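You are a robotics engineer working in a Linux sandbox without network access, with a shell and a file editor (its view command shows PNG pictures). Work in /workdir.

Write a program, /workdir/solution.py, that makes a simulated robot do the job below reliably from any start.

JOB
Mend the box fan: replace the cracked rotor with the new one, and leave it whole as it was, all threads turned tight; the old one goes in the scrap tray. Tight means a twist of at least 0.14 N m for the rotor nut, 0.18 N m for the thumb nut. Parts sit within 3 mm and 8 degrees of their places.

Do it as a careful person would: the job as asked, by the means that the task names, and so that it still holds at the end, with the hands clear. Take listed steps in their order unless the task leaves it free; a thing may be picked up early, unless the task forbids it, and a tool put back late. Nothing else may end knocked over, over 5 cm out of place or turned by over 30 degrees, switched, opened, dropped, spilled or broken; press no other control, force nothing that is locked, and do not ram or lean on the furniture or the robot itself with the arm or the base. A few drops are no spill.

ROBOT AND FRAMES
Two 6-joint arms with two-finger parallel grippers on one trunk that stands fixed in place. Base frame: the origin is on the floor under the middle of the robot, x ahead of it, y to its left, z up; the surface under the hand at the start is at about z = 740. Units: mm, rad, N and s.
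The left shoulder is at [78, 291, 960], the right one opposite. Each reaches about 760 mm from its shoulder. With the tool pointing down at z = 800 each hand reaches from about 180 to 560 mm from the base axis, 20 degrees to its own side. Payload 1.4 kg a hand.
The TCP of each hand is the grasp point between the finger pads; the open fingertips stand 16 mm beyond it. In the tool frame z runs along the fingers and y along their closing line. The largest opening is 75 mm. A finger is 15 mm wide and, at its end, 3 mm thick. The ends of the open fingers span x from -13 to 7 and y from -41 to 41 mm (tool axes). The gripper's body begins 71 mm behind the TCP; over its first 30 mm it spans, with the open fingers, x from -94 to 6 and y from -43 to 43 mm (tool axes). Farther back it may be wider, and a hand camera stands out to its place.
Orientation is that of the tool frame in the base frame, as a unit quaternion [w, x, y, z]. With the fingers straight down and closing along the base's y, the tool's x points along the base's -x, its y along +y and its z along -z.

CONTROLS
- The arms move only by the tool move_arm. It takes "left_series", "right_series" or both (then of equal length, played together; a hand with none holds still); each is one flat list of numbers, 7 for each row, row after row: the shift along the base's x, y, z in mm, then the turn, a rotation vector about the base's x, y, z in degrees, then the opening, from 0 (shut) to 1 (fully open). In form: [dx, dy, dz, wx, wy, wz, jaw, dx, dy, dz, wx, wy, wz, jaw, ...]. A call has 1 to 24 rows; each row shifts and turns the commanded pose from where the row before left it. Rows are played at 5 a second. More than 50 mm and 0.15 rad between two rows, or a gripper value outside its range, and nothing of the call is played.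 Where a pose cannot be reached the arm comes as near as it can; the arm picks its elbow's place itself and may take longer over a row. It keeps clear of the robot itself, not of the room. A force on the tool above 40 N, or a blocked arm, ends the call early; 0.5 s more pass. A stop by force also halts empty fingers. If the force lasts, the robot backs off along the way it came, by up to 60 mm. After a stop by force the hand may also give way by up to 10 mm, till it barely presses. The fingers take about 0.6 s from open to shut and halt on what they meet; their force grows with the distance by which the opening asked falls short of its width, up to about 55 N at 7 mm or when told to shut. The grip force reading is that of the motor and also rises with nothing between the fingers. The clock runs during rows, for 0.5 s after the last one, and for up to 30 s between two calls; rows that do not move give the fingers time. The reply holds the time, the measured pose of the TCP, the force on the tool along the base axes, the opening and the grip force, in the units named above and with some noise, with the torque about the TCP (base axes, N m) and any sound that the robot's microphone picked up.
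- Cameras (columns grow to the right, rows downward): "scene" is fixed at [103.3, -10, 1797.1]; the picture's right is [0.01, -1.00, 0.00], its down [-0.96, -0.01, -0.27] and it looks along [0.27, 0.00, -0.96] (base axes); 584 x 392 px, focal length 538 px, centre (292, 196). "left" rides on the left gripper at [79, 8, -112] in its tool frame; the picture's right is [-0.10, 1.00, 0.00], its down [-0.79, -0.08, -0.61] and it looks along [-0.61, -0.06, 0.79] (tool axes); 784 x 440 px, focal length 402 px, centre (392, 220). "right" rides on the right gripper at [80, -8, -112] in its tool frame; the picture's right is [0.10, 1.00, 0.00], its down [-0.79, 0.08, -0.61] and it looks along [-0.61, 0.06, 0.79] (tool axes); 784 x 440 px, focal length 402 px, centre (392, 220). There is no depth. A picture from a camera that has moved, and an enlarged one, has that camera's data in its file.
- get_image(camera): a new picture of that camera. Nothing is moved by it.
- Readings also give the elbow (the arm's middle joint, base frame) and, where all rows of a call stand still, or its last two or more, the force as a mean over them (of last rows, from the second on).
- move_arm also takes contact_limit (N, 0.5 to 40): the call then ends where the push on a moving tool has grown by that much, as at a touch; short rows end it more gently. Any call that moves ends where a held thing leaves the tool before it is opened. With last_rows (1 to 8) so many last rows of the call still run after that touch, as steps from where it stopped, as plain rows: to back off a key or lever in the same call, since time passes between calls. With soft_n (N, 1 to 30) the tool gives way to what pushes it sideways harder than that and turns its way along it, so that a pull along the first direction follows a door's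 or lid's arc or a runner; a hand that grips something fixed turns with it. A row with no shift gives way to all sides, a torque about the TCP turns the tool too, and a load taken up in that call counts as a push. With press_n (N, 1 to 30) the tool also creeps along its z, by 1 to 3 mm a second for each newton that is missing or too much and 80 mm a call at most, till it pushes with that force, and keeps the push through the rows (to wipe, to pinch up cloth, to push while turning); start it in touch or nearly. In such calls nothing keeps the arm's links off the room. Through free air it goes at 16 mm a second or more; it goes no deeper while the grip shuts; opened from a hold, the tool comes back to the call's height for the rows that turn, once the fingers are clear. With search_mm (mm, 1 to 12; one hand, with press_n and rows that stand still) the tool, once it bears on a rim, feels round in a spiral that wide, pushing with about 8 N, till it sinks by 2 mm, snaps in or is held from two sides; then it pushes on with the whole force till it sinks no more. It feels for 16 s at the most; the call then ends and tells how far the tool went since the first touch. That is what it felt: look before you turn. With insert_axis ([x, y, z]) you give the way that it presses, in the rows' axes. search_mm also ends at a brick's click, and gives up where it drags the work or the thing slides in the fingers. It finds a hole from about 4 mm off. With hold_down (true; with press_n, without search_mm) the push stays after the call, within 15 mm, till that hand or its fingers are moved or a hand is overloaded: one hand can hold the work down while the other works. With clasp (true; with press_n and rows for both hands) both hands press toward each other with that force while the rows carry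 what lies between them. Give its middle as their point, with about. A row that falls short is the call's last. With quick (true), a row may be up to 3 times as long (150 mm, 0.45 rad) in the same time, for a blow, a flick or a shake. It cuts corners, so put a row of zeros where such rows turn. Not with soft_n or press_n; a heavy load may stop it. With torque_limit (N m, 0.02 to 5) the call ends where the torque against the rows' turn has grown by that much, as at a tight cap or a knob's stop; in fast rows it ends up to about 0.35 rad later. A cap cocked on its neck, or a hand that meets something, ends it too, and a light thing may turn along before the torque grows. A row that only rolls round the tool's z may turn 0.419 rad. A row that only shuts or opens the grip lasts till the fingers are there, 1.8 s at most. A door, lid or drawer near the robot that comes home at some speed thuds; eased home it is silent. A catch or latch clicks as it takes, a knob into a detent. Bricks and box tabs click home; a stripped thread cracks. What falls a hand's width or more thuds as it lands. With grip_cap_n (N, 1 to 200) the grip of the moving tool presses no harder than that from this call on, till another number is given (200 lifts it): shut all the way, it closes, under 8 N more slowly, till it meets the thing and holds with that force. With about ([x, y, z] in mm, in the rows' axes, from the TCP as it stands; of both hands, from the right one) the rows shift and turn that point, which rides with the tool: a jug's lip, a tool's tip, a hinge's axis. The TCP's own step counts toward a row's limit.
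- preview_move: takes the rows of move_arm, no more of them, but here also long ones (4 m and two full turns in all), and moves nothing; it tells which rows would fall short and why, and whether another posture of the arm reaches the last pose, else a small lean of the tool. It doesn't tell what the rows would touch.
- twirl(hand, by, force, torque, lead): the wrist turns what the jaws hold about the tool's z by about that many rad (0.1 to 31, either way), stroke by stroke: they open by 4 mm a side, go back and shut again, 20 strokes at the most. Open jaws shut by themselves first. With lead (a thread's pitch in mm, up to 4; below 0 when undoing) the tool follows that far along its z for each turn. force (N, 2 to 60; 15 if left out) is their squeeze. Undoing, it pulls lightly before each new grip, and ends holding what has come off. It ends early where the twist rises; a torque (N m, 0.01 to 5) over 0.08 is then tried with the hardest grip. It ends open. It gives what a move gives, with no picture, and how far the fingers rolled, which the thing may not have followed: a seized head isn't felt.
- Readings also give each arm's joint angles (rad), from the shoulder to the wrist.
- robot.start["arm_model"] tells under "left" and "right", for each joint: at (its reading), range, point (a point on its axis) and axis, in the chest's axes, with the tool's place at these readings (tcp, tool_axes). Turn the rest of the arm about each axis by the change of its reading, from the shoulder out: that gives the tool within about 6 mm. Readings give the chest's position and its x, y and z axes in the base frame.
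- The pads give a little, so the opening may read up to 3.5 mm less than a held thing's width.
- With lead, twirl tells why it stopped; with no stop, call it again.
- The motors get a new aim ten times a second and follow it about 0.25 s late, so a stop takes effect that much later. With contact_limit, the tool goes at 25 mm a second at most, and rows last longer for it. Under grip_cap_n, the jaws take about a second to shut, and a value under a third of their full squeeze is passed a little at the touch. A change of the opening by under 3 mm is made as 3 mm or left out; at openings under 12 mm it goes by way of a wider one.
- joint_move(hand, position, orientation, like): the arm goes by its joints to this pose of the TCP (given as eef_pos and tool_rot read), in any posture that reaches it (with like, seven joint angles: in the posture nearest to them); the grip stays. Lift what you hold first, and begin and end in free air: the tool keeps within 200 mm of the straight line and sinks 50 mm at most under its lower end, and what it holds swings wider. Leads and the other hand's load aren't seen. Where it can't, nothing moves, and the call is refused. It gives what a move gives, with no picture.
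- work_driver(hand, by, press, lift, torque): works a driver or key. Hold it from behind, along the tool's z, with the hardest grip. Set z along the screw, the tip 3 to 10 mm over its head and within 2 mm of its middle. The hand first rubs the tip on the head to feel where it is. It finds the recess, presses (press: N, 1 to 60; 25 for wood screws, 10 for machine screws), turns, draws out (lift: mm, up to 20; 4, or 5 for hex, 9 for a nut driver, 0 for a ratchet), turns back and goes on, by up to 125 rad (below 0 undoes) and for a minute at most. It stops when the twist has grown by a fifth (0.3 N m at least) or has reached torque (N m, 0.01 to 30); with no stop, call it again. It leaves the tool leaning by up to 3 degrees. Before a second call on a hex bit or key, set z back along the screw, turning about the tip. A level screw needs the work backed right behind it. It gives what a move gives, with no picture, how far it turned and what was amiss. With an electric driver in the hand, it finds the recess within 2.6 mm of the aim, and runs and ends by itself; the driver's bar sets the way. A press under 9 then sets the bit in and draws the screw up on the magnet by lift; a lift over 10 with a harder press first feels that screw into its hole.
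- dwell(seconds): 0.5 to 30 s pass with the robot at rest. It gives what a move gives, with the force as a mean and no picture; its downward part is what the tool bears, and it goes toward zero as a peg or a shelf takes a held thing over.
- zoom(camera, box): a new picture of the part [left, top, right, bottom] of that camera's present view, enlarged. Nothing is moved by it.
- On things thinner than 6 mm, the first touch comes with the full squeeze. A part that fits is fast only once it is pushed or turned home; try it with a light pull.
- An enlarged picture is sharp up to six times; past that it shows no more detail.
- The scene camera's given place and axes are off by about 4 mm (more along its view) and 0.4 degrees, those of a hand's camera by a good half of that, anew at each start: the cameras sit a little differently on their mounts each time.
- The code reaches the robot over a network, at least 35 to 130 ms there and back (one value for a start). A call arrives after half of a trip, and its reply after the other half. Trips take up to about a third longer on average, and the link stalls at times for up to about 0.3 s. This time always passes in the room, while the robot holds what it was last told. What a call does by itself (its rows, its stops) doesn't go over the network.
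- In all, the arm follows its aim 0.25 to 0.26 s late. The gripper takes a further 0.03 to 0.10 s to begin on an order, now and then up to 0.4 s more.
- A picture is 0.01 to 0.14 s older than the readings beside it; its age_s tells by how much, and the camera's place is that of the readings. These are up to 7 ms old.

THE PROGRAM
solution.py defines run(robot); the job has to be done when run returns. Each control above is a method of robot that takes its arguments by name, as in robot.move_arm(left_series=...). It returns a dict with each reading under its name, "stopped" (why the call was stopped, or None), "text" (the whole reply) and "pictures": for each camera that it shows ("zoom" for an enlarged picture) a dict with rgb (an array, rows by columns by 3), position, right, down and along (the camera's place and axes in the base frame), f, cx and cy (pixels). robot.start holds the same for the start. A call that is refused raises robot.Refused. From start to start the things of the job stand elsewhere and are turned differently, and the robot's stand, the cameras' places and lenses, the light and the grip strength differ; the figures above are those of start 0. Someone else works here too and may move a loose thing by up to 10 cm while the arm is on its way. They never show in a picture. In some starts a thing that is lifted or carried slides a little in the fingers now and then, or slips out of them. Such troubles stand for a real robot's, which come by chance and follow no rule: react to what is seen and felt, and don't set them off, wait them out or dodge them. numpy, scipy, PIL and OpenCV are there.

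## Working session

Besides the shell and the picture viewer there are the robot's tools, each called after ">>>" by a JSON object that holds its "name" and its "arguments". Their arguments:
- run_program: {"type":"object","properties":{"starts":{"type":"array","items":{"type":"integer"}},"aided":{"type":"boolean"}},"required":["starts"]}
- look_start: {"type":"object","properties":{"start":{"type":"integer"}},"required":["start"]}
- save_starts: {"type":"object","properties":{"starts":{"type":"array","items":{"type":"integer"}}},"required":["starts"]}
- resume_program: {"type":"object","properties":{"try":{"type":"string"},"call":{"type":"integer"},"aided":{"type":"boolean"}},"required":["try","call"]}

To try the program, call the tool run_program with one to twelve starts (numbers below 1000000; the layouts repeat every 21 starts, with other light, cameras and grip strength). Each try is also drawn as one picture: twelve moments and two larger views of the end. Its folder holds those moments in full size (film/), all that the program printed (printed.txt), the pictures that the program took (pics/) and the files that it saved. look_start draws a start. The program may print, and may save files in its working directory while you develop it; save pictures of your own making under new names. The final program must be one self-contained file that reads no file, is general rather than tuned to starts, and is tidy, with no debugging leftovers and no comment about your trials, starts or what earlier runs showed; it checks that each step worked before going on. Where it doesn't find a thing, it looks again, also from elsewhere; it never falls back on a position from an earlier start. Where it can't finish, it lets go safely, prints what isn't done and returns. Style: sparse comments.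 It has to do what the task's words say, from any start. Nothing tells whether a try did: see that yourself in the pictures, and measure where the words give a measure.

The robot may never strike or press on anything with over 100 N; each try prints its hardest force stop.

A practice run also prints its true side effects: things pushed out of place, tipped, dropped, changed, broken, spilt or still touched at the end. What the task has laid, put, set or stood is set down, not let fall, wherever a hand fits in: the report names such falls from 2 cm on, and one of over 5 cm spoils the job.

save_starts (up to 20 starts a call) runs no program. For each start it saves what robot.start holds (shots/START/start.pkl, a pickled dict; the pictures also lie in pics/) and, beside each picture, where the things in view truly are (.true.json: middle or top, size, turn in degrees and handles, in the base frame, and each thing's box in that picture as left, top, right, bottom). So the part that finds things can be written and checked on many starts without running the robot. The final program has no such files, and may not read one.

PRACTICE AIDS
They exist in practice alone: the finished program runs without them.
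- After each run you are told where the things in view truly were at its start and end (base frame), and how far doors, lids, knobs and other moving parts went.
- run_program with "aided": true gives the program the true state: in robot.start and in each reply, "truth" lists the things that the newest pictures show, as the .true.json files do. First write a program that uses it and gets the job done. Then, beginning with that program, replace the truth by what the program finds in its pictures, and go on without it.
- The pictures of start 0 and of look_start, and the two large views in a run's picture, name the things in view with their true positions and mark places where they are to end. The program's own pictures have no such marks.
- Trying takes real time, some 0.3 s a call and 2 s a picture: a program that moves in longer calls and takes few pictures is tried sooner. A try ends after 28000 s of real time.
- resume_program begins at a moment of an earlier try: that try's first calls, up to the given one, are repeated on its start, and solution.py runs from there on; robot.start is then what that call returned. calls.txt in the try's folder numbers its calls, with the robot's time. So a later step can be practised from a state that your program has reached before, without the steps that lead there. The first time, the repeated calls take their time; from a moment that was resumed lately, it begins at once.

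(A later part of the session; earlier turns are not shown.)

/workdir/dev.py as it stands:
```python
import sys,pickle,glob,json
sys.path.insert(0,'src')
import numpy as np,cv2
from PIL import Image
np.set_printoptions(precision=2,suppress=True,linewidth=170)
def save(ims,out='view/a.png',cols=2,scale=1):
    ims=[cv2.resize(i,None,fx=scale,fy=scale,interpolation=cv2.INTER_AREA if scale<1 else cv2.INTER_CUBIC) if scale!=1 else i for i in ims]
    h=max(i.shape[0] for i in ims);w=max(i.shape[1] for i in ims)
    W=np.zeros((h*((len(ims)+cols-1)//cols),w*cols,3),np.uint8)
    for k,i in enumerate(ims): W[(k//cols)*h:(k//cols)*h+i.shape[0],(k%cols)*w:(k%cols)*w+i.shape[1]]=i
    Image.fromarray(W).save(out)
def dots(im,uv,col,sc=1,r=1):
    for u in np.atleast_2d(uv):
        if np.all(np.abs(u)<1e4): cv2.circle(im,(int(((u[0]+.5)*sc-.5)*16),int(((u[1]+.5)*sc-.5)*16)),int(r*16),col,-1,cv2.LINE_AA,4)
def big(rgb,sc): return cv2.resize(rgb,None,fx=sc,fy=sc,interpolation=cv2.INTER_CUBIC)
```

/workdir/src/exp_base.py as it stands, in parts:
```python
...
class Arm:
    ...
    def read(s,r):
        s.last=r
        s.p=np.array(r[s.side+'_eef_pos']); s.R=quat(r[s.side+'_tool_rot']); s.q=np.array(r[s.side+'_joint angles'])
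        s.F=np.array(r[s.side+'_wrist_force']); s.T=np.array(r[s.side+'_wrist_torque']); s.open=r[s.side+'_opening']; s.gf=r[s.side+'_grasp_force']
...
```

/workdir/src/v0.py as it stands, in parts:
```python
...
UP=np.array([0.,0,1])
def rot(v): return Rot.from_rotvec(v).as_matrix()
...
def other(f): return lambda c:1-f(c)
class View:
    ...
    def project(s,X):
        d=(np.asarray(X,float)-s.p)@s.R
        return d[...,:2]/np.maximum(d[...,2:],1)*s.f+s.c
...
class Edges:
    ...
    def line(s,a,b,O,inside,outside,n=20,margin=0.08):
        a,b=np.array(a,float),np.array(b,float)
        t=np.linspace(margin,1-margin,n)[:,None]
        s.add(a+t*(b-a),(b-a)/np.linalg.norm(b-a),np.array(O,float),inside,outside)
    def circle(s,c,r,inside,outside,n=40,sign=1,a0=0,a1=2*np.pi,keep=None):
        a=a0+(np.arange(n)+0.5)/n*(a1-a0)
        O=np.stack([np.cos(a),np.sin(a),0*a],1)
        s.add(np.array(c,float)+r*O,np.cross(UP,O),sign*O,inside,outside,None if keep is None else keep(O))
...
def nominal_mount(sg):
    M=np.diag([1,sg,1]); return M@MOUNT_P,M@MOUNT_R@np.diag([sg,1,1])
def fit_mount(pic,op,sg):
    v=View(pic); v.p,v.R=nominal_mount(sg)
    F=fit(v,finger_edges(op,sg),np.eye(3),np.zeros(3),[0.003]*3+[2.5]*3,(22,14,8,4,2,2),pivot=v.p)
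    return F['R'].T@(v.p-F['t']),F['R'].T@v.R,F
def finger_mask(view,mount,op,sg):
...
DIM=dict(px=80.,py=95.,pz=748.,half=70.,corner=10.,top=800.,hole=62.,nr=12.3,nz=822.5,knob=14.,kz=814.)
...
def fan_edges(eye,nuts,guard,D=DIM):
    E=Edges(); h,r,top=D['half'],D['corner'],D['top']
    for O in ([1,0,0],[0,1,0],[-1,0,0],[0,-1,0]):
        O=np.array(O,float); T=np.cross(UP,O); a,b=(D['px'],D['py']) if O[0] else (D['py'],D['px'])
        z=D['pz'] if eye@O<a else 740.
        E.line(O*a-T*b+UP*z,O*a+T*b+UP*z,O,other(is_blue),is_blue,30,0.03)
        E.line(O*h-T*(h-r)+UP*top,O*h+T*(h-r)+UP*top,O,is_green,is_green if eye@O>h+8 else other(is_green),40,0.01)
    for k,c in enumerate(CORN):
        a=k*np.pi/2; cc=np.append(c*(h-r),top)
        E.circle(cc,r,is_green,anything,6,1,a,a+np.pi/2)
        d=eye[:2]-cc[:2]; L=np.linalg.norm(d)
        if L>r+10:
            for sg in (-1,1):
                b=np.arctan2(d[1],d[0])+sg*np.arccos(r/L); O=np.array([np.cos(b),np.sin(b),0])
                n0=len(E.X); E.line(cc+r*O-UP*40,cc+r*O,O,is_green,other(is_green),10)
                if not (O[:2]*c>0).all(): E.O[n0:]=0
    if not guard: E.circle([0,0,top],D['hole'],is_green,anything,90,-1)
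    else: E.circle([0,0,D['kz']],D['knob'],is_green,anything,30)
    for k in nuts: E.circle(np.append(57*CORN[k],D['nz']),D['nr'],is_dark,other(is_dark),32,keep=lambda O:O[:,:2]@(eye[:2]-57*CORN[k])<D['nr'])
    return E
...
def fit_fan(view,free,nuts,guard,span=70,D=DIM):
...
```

View /workdir/view/a.png

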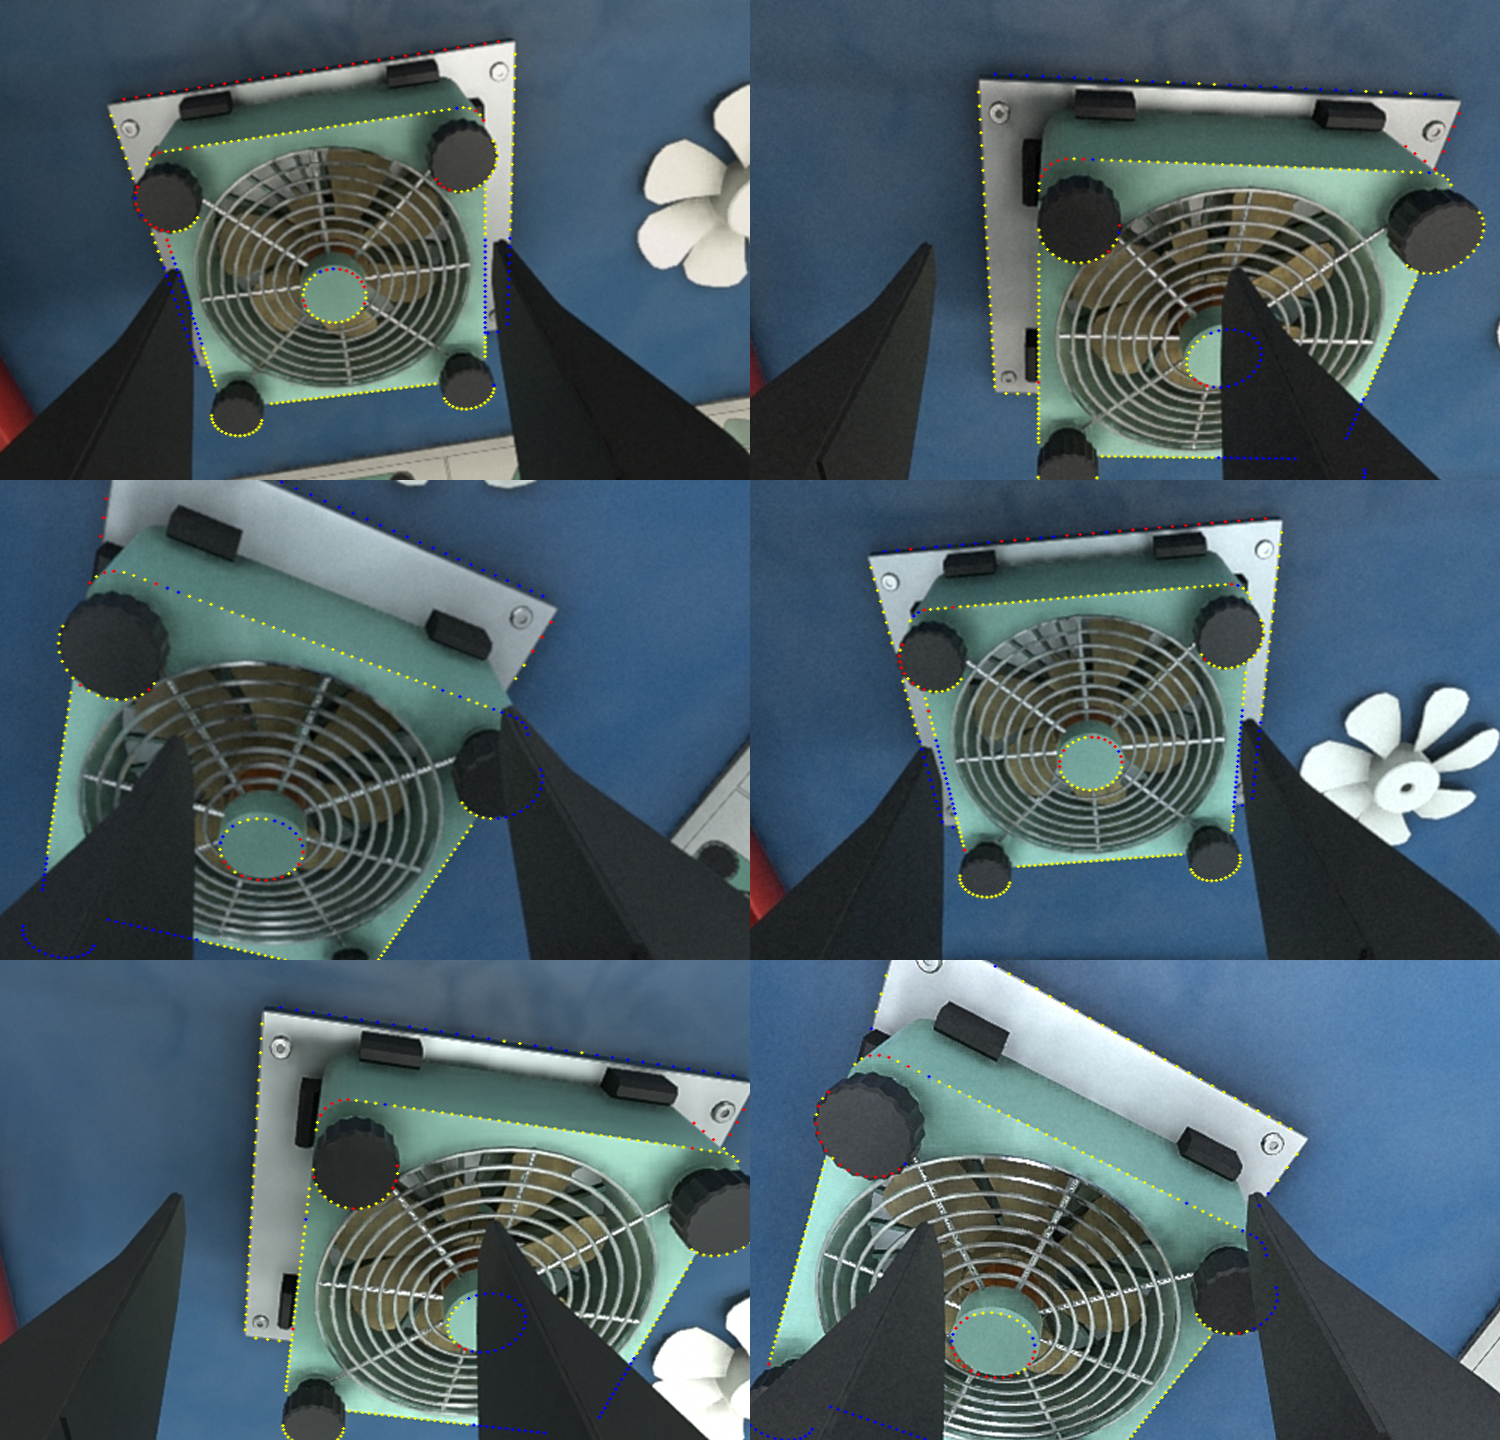

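```bash
cd /workdir; python3 - <<'EOF'
import re
s=open('src/v0.py').read()
s=s.replace("""        z=D['pz'] if eye@O<a else 740.
        E.line(O*a-T*b+UP*z,O*a+T*b+UP*z,O,other(is_blue),is_blue,30,0.03)""","""        E.line(O*a-T*b+UP*D['pz'],O*a+T*b+UP*D['pz'],O,is_pale,other(is_pale),30,0.03)""")
s=s.replace("E.circle([0,0,D['kz']],D['knob'],is_green,anything,30)","E.circle([0,0,D['kz']],D['knob'],is_green,other(is_green),30,keep=lambda O:O[:,:2]@eye[:2]<D['knob'])")
open('src/v0.py','w').write(s)
EOF
cat > ba.py <<'EOF'
from dev import *
from v0 import *
def ba(items,D,names,its=4):
    for it in range(its):
        nv=len(names); S=np.eye(nv)/3**2; b=np.zeros(nv); allr=[]
        for v,free,nuts,guard in items:
            F=fit_fan(v,free,nuts,guard,0,D); ok=F['ok']
            def res(D,x):
                X=fan_edges(v.p,nuts,guard,D).X
                if len(X)!=len(F['keep']): return None
                X=X[F['keep']][ok]; return ((v.project((X-[0,0,790])@rot(x[:3]).T+[0,0,790]+x[3:])-F['goal'])*F['n']).sum(1)
            r=res(D,np.zeros(6))
            if r is None or np.median(np.abs(r))>1: continue
            allr.append(r)
            A=np.stack([(res(D,np.eye(6)[i]*1e-4)-r)/1e-4 for i in range(6)],1)
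            B=np.stack([(res({**D,k:D[k]+1e-5},np.zeros(6))-r)/1e-5 for k in names],1)
            w=1/(1+(r/1.)**2)**2; Hi=np.linalg.inv(A.T@(A*w[:,None])); Hxv=A.T@(B*w[:,None])
            S+=B.T@(B*w[:,None])-Hxv.T@Hi@Hxv; b+=B.T@(w*r)-Hxv.T@Hi@(A.T@(w*r))
        d=-np.linalg.solve(S,b)
        for k,x in zip(names,d): D[k]+=x
        r=np.concatenate(allr); print(len(allr),np.median(np.abs(r)),np.mean(np.abs(r)<1),{k:round(float(D[k]),2) for k in names},np.sqrt(np.diag(np.linalg.inv(S))))
if __name__=='__main__':
  items=[]
  for s in (8,5,10,0):
    L=pickle.load(open(f'runs/005_start{s}/log.pkl','rb'))
    c=np.array([t['centre'] for t in L[0]['truth'] if t['name']=='box fan case'][0])*[1,1,0]
    for side,sg in (('left',1),('right',-1)):
        mp,mR,_=[fit_mount(e['pic'],e['open'],sg) for e in L if e['tag']=='fingers' and e['side']==side and e['open']>5][0]
        for e in [e for e in L if e['tag']=='fan' and e['side']==side]:
            v=View(e['pic']); v.p=e['p']+e['R']@mp-c; v.R=e['R']@mR
            free=finger_mask(v,(mp,mR),e['open'],sg); fit_fan(v,free,range(4),True); items.append((v,free,range(4),True))
  ba(items,dict(DIM),['px','py','corner','top','nr','nz','knob','kz'],6)
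EOF
python3 ba.py
```

```text
42 0.16866983544214287 0.9073825503355705 {'px': 79.53, 'py': 94.53, 'corner': 10.9, 'top': 800.41, 'nr': 12.51, 'nz': 822.22, 'knob': 14.35, 'kz': 813.37} [0.04 0.05 0.14 0.11 0.03 0.13 0.1  0.22]
46 0.11059833836313401 0.9681855500821018 {'px': 79.44, 'py': 94.43, 'corner': 11.29, 'top': 800.45, 'nr': 12.58, 'nz': 822.1, 'knob': 14.7, 'kz': 812.76} [0.03 0.04 0.12 0.07 0.03 0.09 0.08 0.17]
47 0.09830208302121266 0.9774550624555702 {'px': 79.41, 'py': 94.4, 'corner': 11.43, 'top': 800.44, 'nr': 12.61, 'nz': 822.03, 'knob': 14.93, 'kz': 812.36} [0.03 0.03 0.12 0.07 0.02 0.08 0.07 0.15]
47 0.09577551604262732 0.9767184035476718 {'px': 79.4, 'py': 94.4, 'corner': 11.5, 'top': 800.45, 'nr': 12.63, 'nz': 822.01, 'knob': 15.01, 'kz': 812.25} [0.03 0.04 0.11 0.07 0.02 0.09 0.05 0.13]
46 0.09428724343801259 0.977906256452612 {'px': 79.4, 'py': 94.4, 'corner': 11.52, 'top': 800.46, 'nr': 12.64, 'nz': 822.01, 'knob': 15.03, 'kz': 812.23} [0.03 0.04 0.12 0.07 0.02 0.09 0.05 0.13]
48 0.0939977063650848 0.978004557614188 {'px': 79.4, 'py': 94.39, 'corner': 11.52, 'top': 800.44, 'nr': 12.64, 'nz': 821.99, 'knob': 15.04, 'kz': 812.21} [0.03 0.03 0.11 0.07 0.02 0.08 0.05 0.13]
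```

```bash
cd /workdir; sed -i "s/^DIM=.*/DIM=dict(px=79.4,py=94.4,pz=748.,half=70.,corner=11.5,top=800.4,hole=62.,nr=12.64,nz=822.,knob=15.,kz=812.3)/" src/v0.py
cat >> src/v0.py <<'EOF'
class Chain:
    def __init__(s,start,side):
        m=start['arm_model'][side]; use=[i for i,r in enumerate(m['range']) if r[1]>r[0]]; s.use=use
        B=np.array(start['chest axes']).T; o=np.array(start['chest position'])
        s.at=np.array(m['at'])[use]; s.lim=np.array(m['range'])[use]
        s.point=np.array(m['point'])[use]@B.T+o; ax=np.array(m['axis'])[use]@B.T; s.axis=ax/np.linalg.norm(ax,axis=1,keepdims=True)
        s.tcp=B@m['tcp']+o; s.R=Rot.from_matrix(B@np.array(m['tool_axes']).T).as_matrix()
    def forward(s,q):
        R,t=np.eye(3),np.zeros(3); ax,pt=[],[]
        for a,p,Q in zip(s.axis,s.point,Rot.from_rotvec(s.axis*(q-s.at)[:,None]).as_matrix()):
            ax.append(R@a); pt.append(R@p+t); t=t+R@(p-Q@p); R=R@Q
        p=R@s.tcp+t; ax=np.array(ax); pt=np.array(pt)
        return p,R@s.R,np.vstack([np.cross(ax,p-pt).T,ax.T]),pt
    def inverse(s,p,R,q):
        q=np.array(q,float)
        for _ in range(40):
            p1,R1,J,_=s.forward(q); e=np.concatenate([p-p1,200*Rot.from_matrix(R@R1.T).as_rotvec()]); J=J*[[1],[1],[1],[200],[200],[200]]
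            if np.linalg.norm(e)<0.05: break
            d=np.linalg.solve(J.T@J+25*np.eye(6),J.T@e); q=q+d/max(1,np.abs(d).max()/0.4)
        return q,np.linalg.norm(e)
EOF
cat > kin.py <<'EOF'
from dev import *
from v0 import *
for s in (8,5,10,0):
    L=pickle.load(open(f'runs/005_start{s}/log.pkl','rb')); st=pickle.load(open(f'shots/{s}/start.pkl','rb'))
    c=np.array([t['centre'] for t in L[0]['truth'] if t['name']=='box fan case'][0])*[1,1,0]
    for side,sg in (('left',1),('right',-1)):
        ch=Chain(st,side); A=[];y=[]
        mp,mR,_=[fit_mount(e['pic'],e['open'],sg) for e in L if e['tag']=='fingers' and e['side']==side and e['open']>5][0]
        for e in [e for e in L if e['tag']=='fan' and e['side']==side]:
            v=View(e['pic']); v.p=e['p']+e['R']@mp-c; v.R=e['R']@mR
            free=finger_mask(v,(mp,mR),e['open'],sg); fit_fan(v,free,range(4),True)
            R=v.R@mR.T; p=v.p-R@mp+c
            q=e['q'][ch.use]; p1,R1,J,pt=ch.forward(q)
            if abs(p[2]-e['p'][2])>8: continue
            qt,_=ch.inverse(p-e['p']+p1,R@e['R'].T@R1,q)
            print(s,side[0],'q',q,'fk',p1-e['p'],'dq',np.degrees(qt-q))
EOF
python3 kin.py
```

```text
8 l q [0.96 0.9  0.72 1.52 1.57 0.96] fk [-0.01  0.51 -0.08] dq [-1.15  1.94 -2.51  3.1  -0.99 -3.46]
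8 l q [0.86 0.7  1.31 1.13 1.57 0.87] fk [ 0.6   0.18 -0.18] dq [-1.28  1.73 -1.83  2.83 -0.92 -3.56]
8 l q [0.81 0.92 0.98 1.24 1.57 1.33] fk [ 0.28  0.32 -0.64] dq [-1.28  1.98 -2.68  3.27 -0.91 -3.39]
8 l q [ 0.83  0.88  1.05  1.22  1.57 -0.22] fk [ 0.04 -0.13 -0.06] dq [-1.39  2.28 -3.07  3.62 -0.98 -3.33]
8 l q [0.85 0.7  1.28 1.16 1.57 1.9 ] fk [-0.43  0.33  0.1 ] dq [-1.44  1.52 -1.7   2.69 -0.88 -3.57]
8 r q [0.65 0.28 1.7  1.16 1.57 0.65] fk [ 0.3  -0.22  0.13] dq [-0.75 -0.67  0.88 -0.32 -1.96  1.61]
8 r q [0.75 0.52 1.61 1.02 1.56 0.75] fk [-0.09 -0.55 -0.39] dq [-0.79 -0.63  1.15 -0.45 -1.84  1.71]
8 r q [0.49 0.28 1.96 0.91 1.57 0.49] fk [-0.05 -0.45 -0.23] dq [-1.13 -0.55  0.73 -0.29 -1.85  1.53]
8 r q [0.6  0.59 1.54 1.01 1.57 0.08] fk [-0.07 -0.12 -0.02] dq [-0.84 -0.55  0.89 -0.4  -1.68  1.57]
8 r q [ 0.54  0.47  1.72  0.95  1.57 -0.5 ] fk [-0.03  0.1   0.06] dq [-0.73 -0.36  0.58 -0.12 -1.74  1.57]
8 r q [0.53 0.32 1.87 0.96 1.57 1.58] fk [-0.26  0.35  0.15] dq [-1.27 -0.57  0.81 -0.41 -2.08  1.21]
5 l q [0.81 0.87 0.78 1.49 1.56 0.81] fk [ 0.03 -0.15 -0.15] dq [ 1.02 -0.6   1.43 -1.9   1.17 -1.96]
5 l q [0.69 0.71 1.3  1.13 1.57 0.69] fk [0.33 0.13 0.19] dq [ 0.78 -0.67  1.42 -1.83  1.1  -2.03]
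5 l q [0.85 1.2  0.39 1.55 1.57 0.85] fk [0.45 0.45 0.17] dq [ 0.89 -0.37  1.25 -1.75  1.3  -2.06]
5 l q [0.67 0.99 0.84 1.31 1.57 1.2 ] fk [-0.22 -0.46  0.19] dq [ 0.56 -0.78  1.77 -1.89  1.12 -2.16]
5 l q [ 0.7   0.92  0.96  1.26  1.57 -0.34] fk [ 0.19 -0.32  0.21] dq [ 0.58 -0.92  1.96 -2.18  1.   -2.01]
5 l q [0.71 0.73 1.23 1.18 1.57 1.76] fk [ 0.17 -0.13 -0.4 ] dq [ 0.69 -0.44  1.02 -1.44  1.2  -2.12]
5 r q [0.67 0.55 1.31 1.26 1.57 0.67] fk [0.55 0.1  0.18] dq [ 0.89  0.39 -0.8   0.15  0.98 -4.08]
5 r q [0.75 0.8  1.14 1.2  1.56 0.75] fk [-0.15 -0.01 -0.54] dq [ 0.81  0.72 -1.14  0.5   1.14 -3.95]
5 r q [0.54 0.52 1.61 1.01 1.57 0.55] fk [ 0.09 -0.44 -0.03] dq [ 0.88  0.51 -0.82  0.33  1.07 -3.93]
5 r q [0.64 0.89 1.02 1.23 1.57 0.11] fk [-0.13  0.17 -0.25] dq [ 0.67  0.54 -1.    0.27  1.04 -4.  ]
5 r q [ 0.58  0.72  1.32  1.1   1.57 -0.47] fk [ 0.52 -0.24  0.05] dq [ 0.95  0.69 -1.13  0.62  0.92 -4.02]
5 r q [0.58 0.57 1.49 1.09 1.57 1.62] fk [-0.03  0.43  0.07] dq [ 0.76  0.56 -0.92  0.43  1.17 -3.97]
10 l q [0.82 0.5  1.39 1.25 1.57 0.82] fk [ 0.37 -0.16 -0.35] dq [-0.28  1.2  -1.3   1.48  0.79  0.88]
10 l q [0.69 0.45 1.72 0.97 1.57 0.69] fk [ 0.7  -0.1  -0.19] dq [-0.41  1.   -1.08  1.49  0.75  0.83]
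10 l q [0.89 0.75 1.23 1.16 1.57 0.88] fk [-0.05 -0.4   0.06] dq [-0.35  1.42 -1.71  1.87  0.91  0.85]
10 l q [0.67 0.68 1.39 1.07 1.57 1.19] fk [ 0.27 -0.3  -0.44] dq [-0.43  1.24 -1.53  1.81  0.84  1.01]
10 l q [ 0.7   0.64  1.47  1.04  1.57 -0.34] fk [ 0.64 -0.27 -0.49] dq [-0.44  1.12 -1.26  1.56  0.93  0.96]
10 l q [0.71 0.49 1.63 1.03 1.57 1.76] fk [-0.13 -0.03 -0.69] dq [-0.62  0.84 -0.85  1.23  0.75  0.89]
10 r q [0.85 0.56 1.3  1.28 1.57 0.85] fk [-0.25 -0.09 -0.62] dq [ 0.07  1.15 -1.46  1.47  1.02 -2.39]
10 r q [0.91 0.82 1.1  1.22 1.57 0.91] fk [ 0.11 -0.62 -0.92] dq [-0.2   1.44 -2.04  2.03  1.08 -2.4 ]
10 r q [0.73 0.48 1.66 0.99 1.57 0.73] fk [ 0.16  0.18 -0.03] dq [-0.15  0.85 -1.    1.36  1.   -2.33]
10 r q [0.78 0.86 1.07 1.2  1.57 0.26] fk [0.03 0.06 0.21] dq [-0.12  1.29 -1.99  1.87  1.11 -2.29]
10 r q [ 0.74  0.7   1.37  1.08  1.57 -0.3 ] fk [ 0.19 -0.09 -0.25] dq [ 0.07  1.35 -1.81  2.03  1.01 -2.32]
10 r q [0.75 0.54 1.54 1.06 1.57 1.79] fk [ 0.58 -0.25 -0.12] dq [-0.27  1.02 -1.24  1.51  0.98 -2.51]
0 l q [0.82 0.49 1.4  1.24 1.57 0.82] fk [ 0.34  0.46 -0.06] dq [-1.38  1.98 -2.35  3.26  0.12  0.41]
0 l q [0.68 0.44 1.74 0.97 1.57 0.68] fk [ 0.08 -0.37 -0.1 ] dq [-1.49  2.   -2.31  3.23  0.13  0.39]
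0 l q [0.88 0.74 1.24 1.16 1.57 0.87] fk [ 0.09 -0.55  0.29] dq [-1.37  2.26 -3.09  3.86  0.36  0.49]
0 l q [0.67 0.69 1.38 1.07 1.57 1.19] fk [ 0.4  -0.57  0.37] dq [-1.31  2.37 -3.39  4.08  0.23  0.71]
0 l q [ 0.7   0.64  1.46  1.04  1.57 -0.34] fk [-0.25 -0.19 -0.31] dq [-1.54  2.3  -3.01  3.8  -0.04  0.55]
0 l q [0.71 0.48 1.63 1.03 1.57 1.76] fk [-0.09 -0.58  0.49] dq [-1.58  2.11 -2.6   3.51  0.16  0.35]
0 r q [0.85 0.56 1.3  1.28 1.57 0.84] fk [ 0.5  -0.31  0.31] dq [-0.35  0.39 -0.21  0.73 -0.12 -1.17]
0 r q [0.91 0.83 1.1  1.22 1.57 0.91] fk [ 0.58 -0.64 -0.35] dq [-0.57  0.75 -0.65  1.12  0.05 -1.11]
0 r q [0.73 0.49 1.67 0.99 1.57 0.73] fk [-0.01  0.33  0.08] dq [-0.65  0.44 -0.21  0.8  -0.23 -1.27]
0 r q [0.78 0.86 1.08 1.2  1.57 0.26] fk [ 0.18 -0.55 -0.05] dq [-0.58  0.67 -0.71  1.19 -0.1  -1.1 ]
0 r q [ 0.74  0.69  1.39  1.07  1.57 -0.31] fk [-0.06 -0.3  -0.59] dq [-0.42  0.7  -0.62  1.2  -0.16 -1.2 ]
0 r q [0.75 0.54 1.54 1.07 1.57 1.79] fk [ 0.66 -0.14  0.33] dq [-0.71  0.56 -0.46  1.   -0.12 -1.23]
```

```bash
cd /workdir; cat > src/arm0.py <<'EOF'
import pickle, os
np.set_printoptions(precision=2, suppress=True, linewidth=170)
LOG=[]
def quat(q): return Rot.from_quat([q[1],q[2],q[3],q[0]]).as_matrix()
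def rotvec(R): return Rot.from_matrix(R).as_rotvec()
def down(yaw): return rot(UP*np.radians(yaw))@np.diag([-1.,1,-1])
def yaw_of(R): return np.degrees(np.arctan2(-R[1,0],-R[0,0]))
class Hand:
    PLAY=np.radians([0.2,0.12,0.15,0.15,0.15,0.2])
    def __init__(s,robot,side):
        s.robot,s.side,s.sg=robot,side,1 if side=='left' else -1
        s.chain=Chain(robot.start,side); s.mount=nominal_mount(s.sg)
        s.x=np.zeros(24); s.P=np.diag(np.concatenate([np.radians([1.5,1.5,1.5,2.5,2,3]),[8,8,4],[1,1,1],np.radians([.3]*6),s.PLAY])**2)
        s.read(robot.start); s.seen_q=s.q; s.cp,s.cR=s.p.copy(),s.R.copy(); s.jaw=1.0
    def read(s,r):
        s.last=r; k=s.side+'_'
        s.p=np.array(r[k+'eef_pos']); s.R=quat(r[k+'tool_rot']); s.q=np.array(r[k+'joint angles'])[s.chain.use]
        s.F=np.array(r[k+'wrist_force']); s.T=np.array(r[k+'wrist_torque']); s.gap=r[k+'opening']; s.gf=r[k+'grasp_force']
        return r
    def error(s,q):
        x=s.x; dq=q-[0.7,0.7,1.3,1.1,1.57,0.5]; keep=np.exp(-np.abs(q-s.seen_q)/0.25)
        p0,R0,_,_=s.chain.forward(q); p1,R1,J,_=s.chain.forward(q+x[:6]+x[12:18]*dq+x[18:]*keep)
        H=np.hstack([J,np.eye(6,3),np.vstack([R1,np.zeros((3,3))]),J*dq,J])
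        return p1-p0+x[6:9]+R1@x[9:12],R1@R0.T,H,keep
    def pose(s):
        dp,dR,_,_=s.error(s.q); return s.p+dp,dR@s.R
    def learn(s,p,R,cov):
        keep=s.error(s.q)[3]; k=np.concatenate([np.ones(18),keep])
        s.x*=k; s.P=s.P*np.outer(k,k); s.P[18:,18:]+=np.diag((1.1-keep**2)*s.PLAY**2); s.seen_q=s.q
        x0=s.x.copy()
        for _ in range(3):
            H=s.error(s.q)[2]; p1,R1=s.pose(); e=np.concatenate([p-p1,rotvec(R@R1.T)])
            K=s.P@H.T@np.linalg.inv(H@s.P@H.T+cov); s.x=x0+K@(e+H@(s.x-x0))
        s.P=s.P-K@H@s.P
    def reading_for(s,p,R):
        q,pr,Rr=s.q,p,R
        for _ in range(3):
            q,miss=s.chain.inverse(pr,Rr,q); dp,dR,_,_=s.error(q); pr,Rr=p-dp,dR.T@R
        return pr,Rr,q
    def shift(s,d,w=np.zeros(3),step=40,turn=8,hold=0,**kw):
        d=np.array(d,float); w=np.degrees(w)
        n=int(max(1,np.ceil(np.linalg.norm(d)/step),np.ceil(np.linalg.norm(w)/turn)))
        rows=[[*d/n,*w/n,s.jaw]]*n+[[0]*6+[s.jaw]]*hold
        for i in range(0,len(rows),24):
            r=s.read(s.robot.move_arm(**{s.side+'_series':[float(x) for row in rows[i:i+24] for x in row]},**kw))
            if r['stopped']: break
        s.cp=s.cp+d; s.cR=rot(np.radians(w))@s.cR
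        if r['stopped'] or 'press_n' in kw or 'soft_n' in kw: s.cp,s.cR=s.p.copy(),s.R.copy()
        return r
    def move(s,p,R,gap=None,**kw):
        if gap is not None: s.jaw=gap/75
        pr,Rr,_=s.reading_for(np.array(p,float),R)
        return s.shift(pr-s.cp,rotvec(Rr@s.cR.T),**kw)
    def settle(s,p,R,tol=0.7,tries=4):
        for _ in range(tries):
            p1,R1=s.pose(); e=p-p1; w=rotvec(R@R1.T)
            if np.linalg.norm(e)<tol and np.linalg.norm(w)<0.012: break
            s.shift(0.8*e,0.8*w)
    def grip(s,gap,**kw):
        s.jaw=gap/75; return s.shift([0,0,0],**kw)
    def view(s,box=None,tag=''):
        r=s.robot.get_image(camera=s.side) if box is None else s.robot.zoom(camera=s.side,box=[int(b) for b in box])
        pic=list(r['pictures'].values())[0]; v=View(pic,None if box is None else s.gain); s.gain=v.gain
        p,R=s.pose(); v.p,v.R=p+R@s.mount[0],R@s.mount[1]; v.pic=pic; v.free=finger_mask(v,s.mount,s.gap,s.sg); s.truth=r.get('truth')
        LOG.append(dict(tag=tag,side=s.side,pic=pic,p=s.p,R=s.R,q=s.q,open=s.gap,truth=r.get('truth'),mount=s.mount,vp=v.p,vR=v.R,gain=v.gain))
        return v
    def calibrate(s):
        p,R,F=fit_mount(s.view(tag='fingers').pic,s.gap,s.sg); s.mount=p,R; print('mount',p,F['good'])
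    def sight(s,c,nuts,guard,span=0,tag='fan'):
        v=s.view(tag=tag); p0,R0=s.pose(); v.p=v.p-c
        F=fit_fan(v,v.free,nuts,guard,span); v.p=v.p+c
        R=v.R@s.mount[1].T; p=v.p-R@s.mount[0]; LOG[-1].update(vp=v.p,vR=v.R,nuts=list(nuts),guard=guard,c=c)
        arm=p-c-[0,0,790]; A=np.zeros((6,6)); A[:3,3:]=A[3:,:3]=np.eye(3); A[:3,:3]=np.cross(np.eye(3),arm).T
        s.learn(p,R,A@F['cov']@A.T)
        print('   sight',s.side,'at',p-c,'innov',p-p0,np.degrees(rotvec(R@R0.T)),'tilt',np.degrees(R[:2,2]),F['good'],len(F['r']))
        return v
    def show(s,tag=''):
        p,R=s.pose()
        print(tag,'t',s.last['t'],'p',p,'yaw %.1f'%yaw_of(R),'tilt',np.degrees(R[:2,2]),'err',s.p-s.cp,'F',s.F,'T',s.T,'gap',s.gap,'gf',s.gf,'stop',s.last['stopped'],extra(s.last))
def extra(r):
    return [l for l in r['text'].split('\n') if not l.startswith(('left_','right_','t:','chest'))]
def dump(): pickle.dump(LOG,open('log.pkl','wb'))
def thing(T,name): return [np.array(t['centre']) for t in T if t['name']==name and 'centre' in t]
def tell(T,*names): print('   truth',[(t['name'],t['centre'],t['yaw'],t['tilt']) for t in T if t['name'] in names and 'centre' in t])
def scene(robot,X,half):
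    P=robot.start['pictures']['scene']; d=np.array(X)-P['position']; z=d@P['along']; u=np.array([P['cx']+P['f']*(d@P['right'])/z,P['cy']+P['f']*(d@P['down'])/z])
    w=max(half*P['f']/z,49); h=w*392/584
    return robot.zoom(camera='scene',box=[int(u[0]-w),int(u[1]-h),int(u[0]+w),int(u[1]+h)])
EOF
cat src/v0.py src/arm0.py > solution.py; cat >> solution.py <<'EOF'
def run(robot):
  try:
    L=Hand(robot,'left'); A=Hand(robot,'right')
    c=thing(robot.start['truth'],'box fan case')[0]*[1,1,0]
    L.move([300,350,980],down(0)); A.move([300,-300,980],down(0))
    A.calibrate()
    A.move(c+[-70,0,930],down(0)); A.sight(c,range(4),True,70)
    n=c+[-57,-57,0]; R=down(40)
    A.move(n+[0,0,860],R,45); A.sight(c,range(4),True)
    A.move(n+[0,0,845],R); A.settle(n+[0,0,845],R); A.sight(c,range(4),True); A.show()
    A.move(n+[0,0,825],R,step=10); A.settle(n+[0,0,825],R); A.sight(c,range(4),True); A.show()
    A.settle(n+[0,0,825],R); A.show()
    scene(robot,n+[0,0,815],60)
    for i in range(5):
        A.read(robot.twirl(hand='right',by=-6.28,lead=-1.0,force=30)); A.show('twirl')
        print([(t['centre'],t['yaw'],t['tilt']) for t in A.last['truth'] if t['name']=='thumb nut'])
        r=scene(robot,n+[0,0,815],60);  A.sight(c,[0,1,3],True); tell(A.truth,'thumb nut')
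        if A.gap<27: break
  finally: dump()
EOF
```

```text
(no output)
```

>>> {"name": "run_program", "arguments": {"starts": [8], "aided": true}}

```text
start 8: the program ran to its end; ended at 193 s after 27 calls; force stops 0; side effects: bf nut2 is still touched; picture: runs/006_start8/film.png
truly, at the start (base frame, mm): new rotor middle [370.0, 128.0, 751.0], turned -102.0 degrees; wire guard middle [358.0, -90.0, 807.0], turned -90.0 degrees; rotor nut middle [358.0, -90.0, 792.0], turned -90.0 degrees; thumb nut middle [301.0, -33.0, 813.0], turned -90.0 degrees; thumb nut middle [415.0, -33.0, 813.0], turned -90.0 degrees; thumb nut middle [301.0, -147.0, 813.0], turned -90.0 degrees; thumb nut middle [415.0, -147.0, 813.0], turned -90.0 degrees; cracked rotor middle [358.0, -90.0, 773.0], turned -90.0 degrees; scrap tray top [418.0, -390.0, 744.0], turned -90.0 degrees; box fan case middle [358.0, -90.0, 781.0], turned -90.0 degrees; scrap tray middle [418.0, -390.0, 757.0], turned -90.0 degrees; box fan leaflet middle [629.0, 19.0, 873.0], turned -86.0 degrees
truly, at the end (base frame, mm): new rotor middle [370.0, 128.0, 751.0], turned -102.0 degrees; wire guard middle [358.0, -90.0, 807.0], turned -89.0 degrees; rotor nut middle [358.0, -90.0, 792.0], turned -89.0 degrees; thumb nut middle [300.0, -34.0, 813.0], turned -89.0 degrees; thumb nut middle [414.0, -32.0, 813.0], turned -89.0 degrees; thumb nut middle [302.0, -148.0, 813.0], turned 4.0 degrees; thumb nut middle [416.0, -146.0, 813.0], turned -89.0 degrees; cracked rotor middle [358.0, -90.0, 773.0], turned -89.0 degrees; scrap tray top [418.0, -390.0, 744.0], turned -90.0 degrees; box fan case middle [358.0, -90.0, 781.0], turned -89.0 degrees; scrap tray middle [418.0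, -390.0, 757.0], turned -90.0 degrees; box fan leaflet middle [629.0, 19.0, 873.0], turned -86.0 degrees
06] tilt [-0.11 -0.11] 124 130
 t 14.3 p [ 301.38 -146.9   824.76] yaw 40.0 tilt [-0.11 -0.16] err [0.   0.23 1.06] F [ 0.2 -0.1 -0.4] T [-0.01  0.01 -0.06] gap 44.9 gf 0.0 stop None ["right joints allow a turn about the tool's z of: [2.269, -1.92]"]
 t 14.3 p [ 301.38 -146.9   824.76] yaw 40.0 tilt [-0.11 -0.16] err [0.   0.23 1.06] F [ 0.2 -0.1 -0.4] T [-0.01  0.01 -0.06] gap 44.9 gf 0.0 stop None ["right joints allow a turn about the tool's z of: [2.269, -1.92]"]
twirl t 87.4 p [ 301.08 -142.98  826.27] yaw 157.2 tilt [-0.1 -0.9] err [-0.2   6.03  3.36] F [-1.7 -1.2  0.5] T [0.   0.   0.01] gap 75.1 gf 0.1 stop None ['fingers rolled: -1.623', 'strokes: 5']
[([301.0, -32.0, 813.0], -90.0, 0), ([415.0, -33.0, 813.0], -90.0, 0), ([301.0, -146.0, 813.0], 0.0, 0), ([415.0, -147.0, 813.0], -90.0, 0)]
   sight right at [-56.38 -55.29 826.17] innov [ 0.53 -2.32 -0.1 ] [ 0.14 -0.26 -0.  ] tilt [ 0.17 -0.75] 82 85
   truth [('thumb nut', [301.0, -32.0, 813.0], -90.0, 0), ('thumb nut', [415.0, -33.0, 813.0], -90.0, 0), ('thumb nut', [301.0, -146.0, 813.0], 0.0, 0), ('thumb nut', [415.0, -147.0, 813.0], -90.0, 0)]
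twirl t 152.2 p [ 300.33 -138.95  835.32] yaw 158.7 tilt [ 0.11 -1.43] err [-1.5  12.43 12.36] F [ 0.6 -0.3 -0.5] T [-0.02  0.04  0.01] gap 75.1 gf 0.0 stop None ['fingers rolled: -0.052', 'strokes: 3']
[([302.0, -32.0, 813.0], -90.0, 0), ([416.0, -33.0, 813.0], -90.0, 0), ([302.0, -146.0, 813.0], -1.0, 0), ([416.0, -147.0, 813.0], -90.0, 0)]
   sight right at [-59.01 -49.06 834.88] innov [-1.34 -0.11 -0.44] [ 0.13 -0.28 -0.1 ] tilt [ 0.39 -1.3 ] 89 95
   truth [('thumb nut', [302.0, -32.0, 813.0], -90.0, 0), ('thumb nut', [416.0, -33.0, 813.0], -90.0, 0), ('thumb nut', [302.0, -146.0, 813.0], -1.0, 0), ('thumb nut', [416.0, -147.0, 813.0], -90.0, 0)]
twirl t 192.5 p [ 284.49 -142.06  832.05] yaw 160.1 tilt [-0.9  -1.74] err [-16.4    9.43   9.26] F [-0.5 -1.2  0.7] T [-0.04 -0.01  0.  ] gap 0.3 gf 0.0 stop the grip shut on nothing ['fingers rolled: -0.035', 'strokes: 2', 'stopped: the grip shut on nothing']
[([300.0, -34.0, 813.0], -89.0, 0), ([414.0, -32.0, 813.0], -89.0, 0), ([302.0, -148.0, 813.0], 4.0, 0), ([416.0, -146.0, 813.0], -89.0, 0)]
   sight right at [-73.79 -49.24 833.23] innov [-0.28  2.83  1.18] [-0.89 -0.44 -0.26] tilt [-0.46 -2.63] 92 95
   truth [('thumb nut', [300.0, -34.0, 813.0], -89.0, 0), ('thumb nut', [414.0, -32.0, 813.0], -89.0, 0), ('thumb nut', [302.0, -148.0, 813.0], 4.0, 0), ('thumb nut', [416.0, -146.0, 813.0], -89.0, 0)]
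```

```bash
cd /workdir; head -12 runs/006_start8/printed.txt | cut -c1-220; cat runs/006_start8/calls.txt | tr '\n' ';'
```

```text
mount [  82.98   -7.14 -115.2 ] 154
   sight right at [-71.89   2.91 932.6 ] innov [-2.69  0.71  1.  ] [ 1.55  1.04 -2.39] tilt [-1.23  1.7 ] 254 260
   sight right at [-56.7  -56.26 860.29] innov [0.05 0.06 0.19] [-0.18 -0.02 -0.1 ] tilt [ 0.15 -0.  ] 208 214
   sight right at [-56.3  -57.21 844.48] innov [ 0.77 -1.08 -0.44] [-0.01 -0.01  0.02] tilt [0.15 0.05] 153 156
 t 11.7 p [ 301.57 -147.07  844.61] yaw 39.8 tilt [0.15 0.03] err [-0.13  0.25  0.12] F [ 1.1  0.7 -2.3] T [0.03 0.   0.03] gap 44.9 gf 0.1 stop None ["right joints allow a turn about the tool's z of: [2.269, -1.92]"]
   sight right at [-56.63 -56.93 824.71] innov [ 0.19 -0.07 -0.08] [ 0.09 -0.02 -0.06] tilt [-0.11 -0.11] 124 130
 t 14.3 p [ 301.38 -146.9   824.76] yaw 40.0 tilt [-0.11 -0.16] err [0.   0.23 1.06] F [ 0.2 -0.1 -0.4] T [-0.01  0.01 -0.06] gap 44.9 gf 0.0 stop None ["right joints allow a turn about the tool's z of: [2.269, -1.92]"]
 t 14.3 p [ 301.38 -146.9   824.76] yaw 40.0 tilt [-0.11 -0.16] err [0.   0.23 1.06] F [ 0.2 -0.1 -0.4] T [-0.01  0.01 -0.06] gap 44.9 gf 0.0 stop None ["right joints allow a turn about the tool's z of: [2.269, -1.92]"]
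twirl t 87.4 p [ 301.08 -142.98  826.27] yaw 157.2 tilt [-0.1 -0.9] err [-0.2   6.03  3.36] F [-1.7 -1.2  0.5] T [0.   0.   0.01] gap 75.1 gf 0.1 stop None ['fingers rolled: -1.623', 'strokes: 5']
[([301.0, -32.0, 813.0], -90.0, 0), ([415.0, -33.0, 813.0], -90.0, 0), ([301.0, -146.0, 813.0], 0.0, 0), ([415.0, -147.0, 813.0], -90.0, 0)]
   sight right at [-56.38 -55.29 826.17] innov [ 0.53 -2.32 -0.1 ] [ 0.14 -0.26 -0.  ] tilt [ 0.17 -0.75] 82 85
   truth [('thumb nut', [301.0, -32.0, 813.0], -90.0, 0), ('thumb nut', [415.0, -33.0, 813.0], -90.0, 0), ('thumb nut', [301.0, -146.0, 813.0], 0.0, 0), ('thumb nut', [415.0, -147.0, 813.0], -90.0, 0)]
1 2.4 s move_arm;2 3.8 s move_arm;3 3.8 s get_image;4 5.7 s move_arm;5 5.7 s get_image;6 7.7 s move_arm;7 7.7 s get_image;8 8.6 s move_arm;9 9.3 s move_arm;10 10.1 s move_arm;11 10.9 s move_arm;12 11.7 s move_arm;13 11.7 s get_image;14 12.8 s move_arm;15 13.5 s move_arm;16 14.3 s move_arm;17 14.3 s get_image;18 14.5 s zoom;19 87.4 s twirl;20 87.4 s zoom;21 87.5 s get_image;22 152.2 s twirl;23 152.3 s zoom;24 152.4 s get_image;25 192.5 s twirl;26 192.7 s zoom;27 192.7 s get_image;
```

View /workdir/runs/006_start8/film.png

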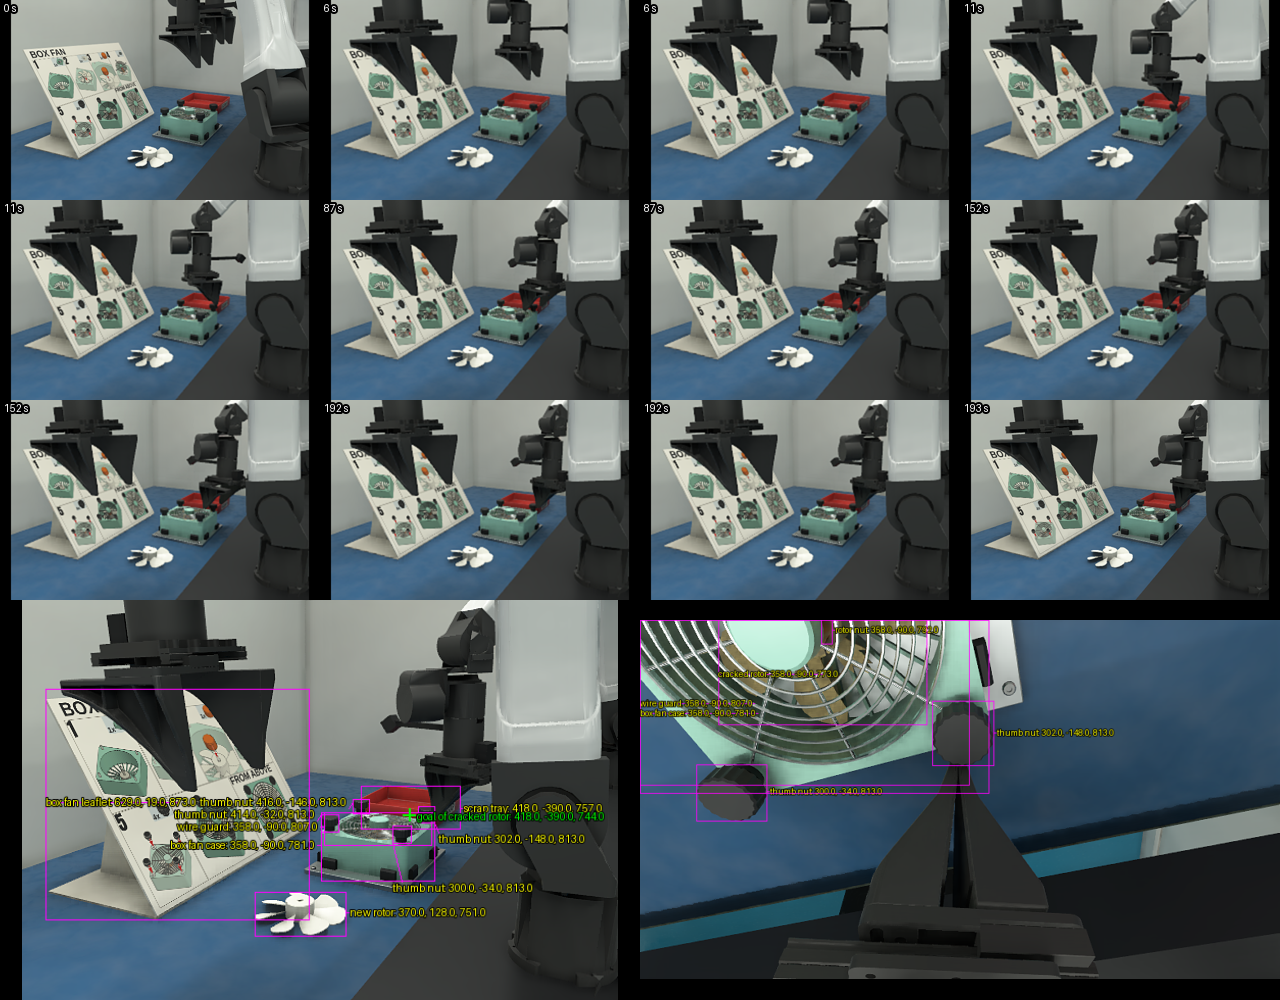

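```bash
cd /workdir
cat >> src/arm0.py <<'EOF'
def follow(s,poses,**kw):
    rows=[]; q=s.q
    for p,R in poses:
        pr,Rr=p,R
        for _ in range(2):
            q,miss=s.chain.inverse(pr,Rr,q); dp,dR,_,_=s.error(q); pr,Rr=p-dp,dR.T@R
        d,w=pr-s.cp,np.degrees(rotvec(Rr@s.cR.T)); n=int(max(1,np.ceil(np.linalg.norm(d)/45),np.ceil(np.linalg.norm(w)/(24 if kw.get('quick') else 8.5))))
        rows+=[[*d/n,*w/n,s.jaw]]*n; s.cp,s.cR=pr,Rr
    for i in range(0,len(rows),24):
        r=s.read(s.robot.move_arm(**{s.side+'_series':[float(x) for row in rows[i:i+24] for x in row]},**kw))
        if r['stopped']: s.cp,s.cR=s.p.copy(),s.R.copy(); break
    return r
Hand.follow=follow
def arc(s,p,y0,y1,dz=0,step=8,**kw):
    n=int(np.ceil(abs(y1-y0)/step))
    return s.follow([(p+UP*dz*k/n,down(y0+(y1-y0)*k/n)) for k in range(1,n+1)],**kw)
Hand.arc=arc
def nuttruth(r,n,name='thumb nut'):
    return [(t['centre'],t['yaw'],t['tilt']) for t in r['truth'] if t['name']==name and np.linalg.norm(np.array(t['centre'][:2])-n[:2])<40]
EOF
cat src/v0.py src/arm0.py > solution.py; cat >> solution.py <<'EOF'
def run(robot):
  try:
    L=Hand(robot,'left'); A=Hand(robot,'right')
    c=thing(robot.start['truth'],'box fan case')[0]*[1,1,0]
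    L.move([250,450,980],down(0)); A.move([300,-300,980],down(0))
    A.calibrate()
    A.move(c+[-70,0,930],down(0)); A.sight(c,range(4),True,70)
    n=c+[-57,-57,0]; y0,y1=-55,125; R=down(y0)
    A.move(n+[0,0,860],down(y1),45); A.sight(c,range(4),True)
    A.arc(n+[0,0,860],y1,y0); A.sight(c,range(4),True)
    p=n+[0,0,825]
    A.move(p,R,step=10); A.sight(c,range(4),True); A.settle(p,R); A.show()
    for i in range(14):
        A.grip(0,grip_cap_n=25); A.show('grip')
        A.arc(p,y0,y0+20,0,4); A.show('  20')
        A.arc(p,y0+20,y1,0.4); A.show('turn')
        A.grip(36)
        r=scene(robot,n+[0,0,815],45); print(i,nuttruth(r,n))
        z=nuttruth(r,n)[0][0][2]; p[2]=z+12
        A.arc(p,y1,y0,0,22,quick=True); A.settle(p,R,1.0)
  finally: dump()
EOF
```

```text
(no output)
```

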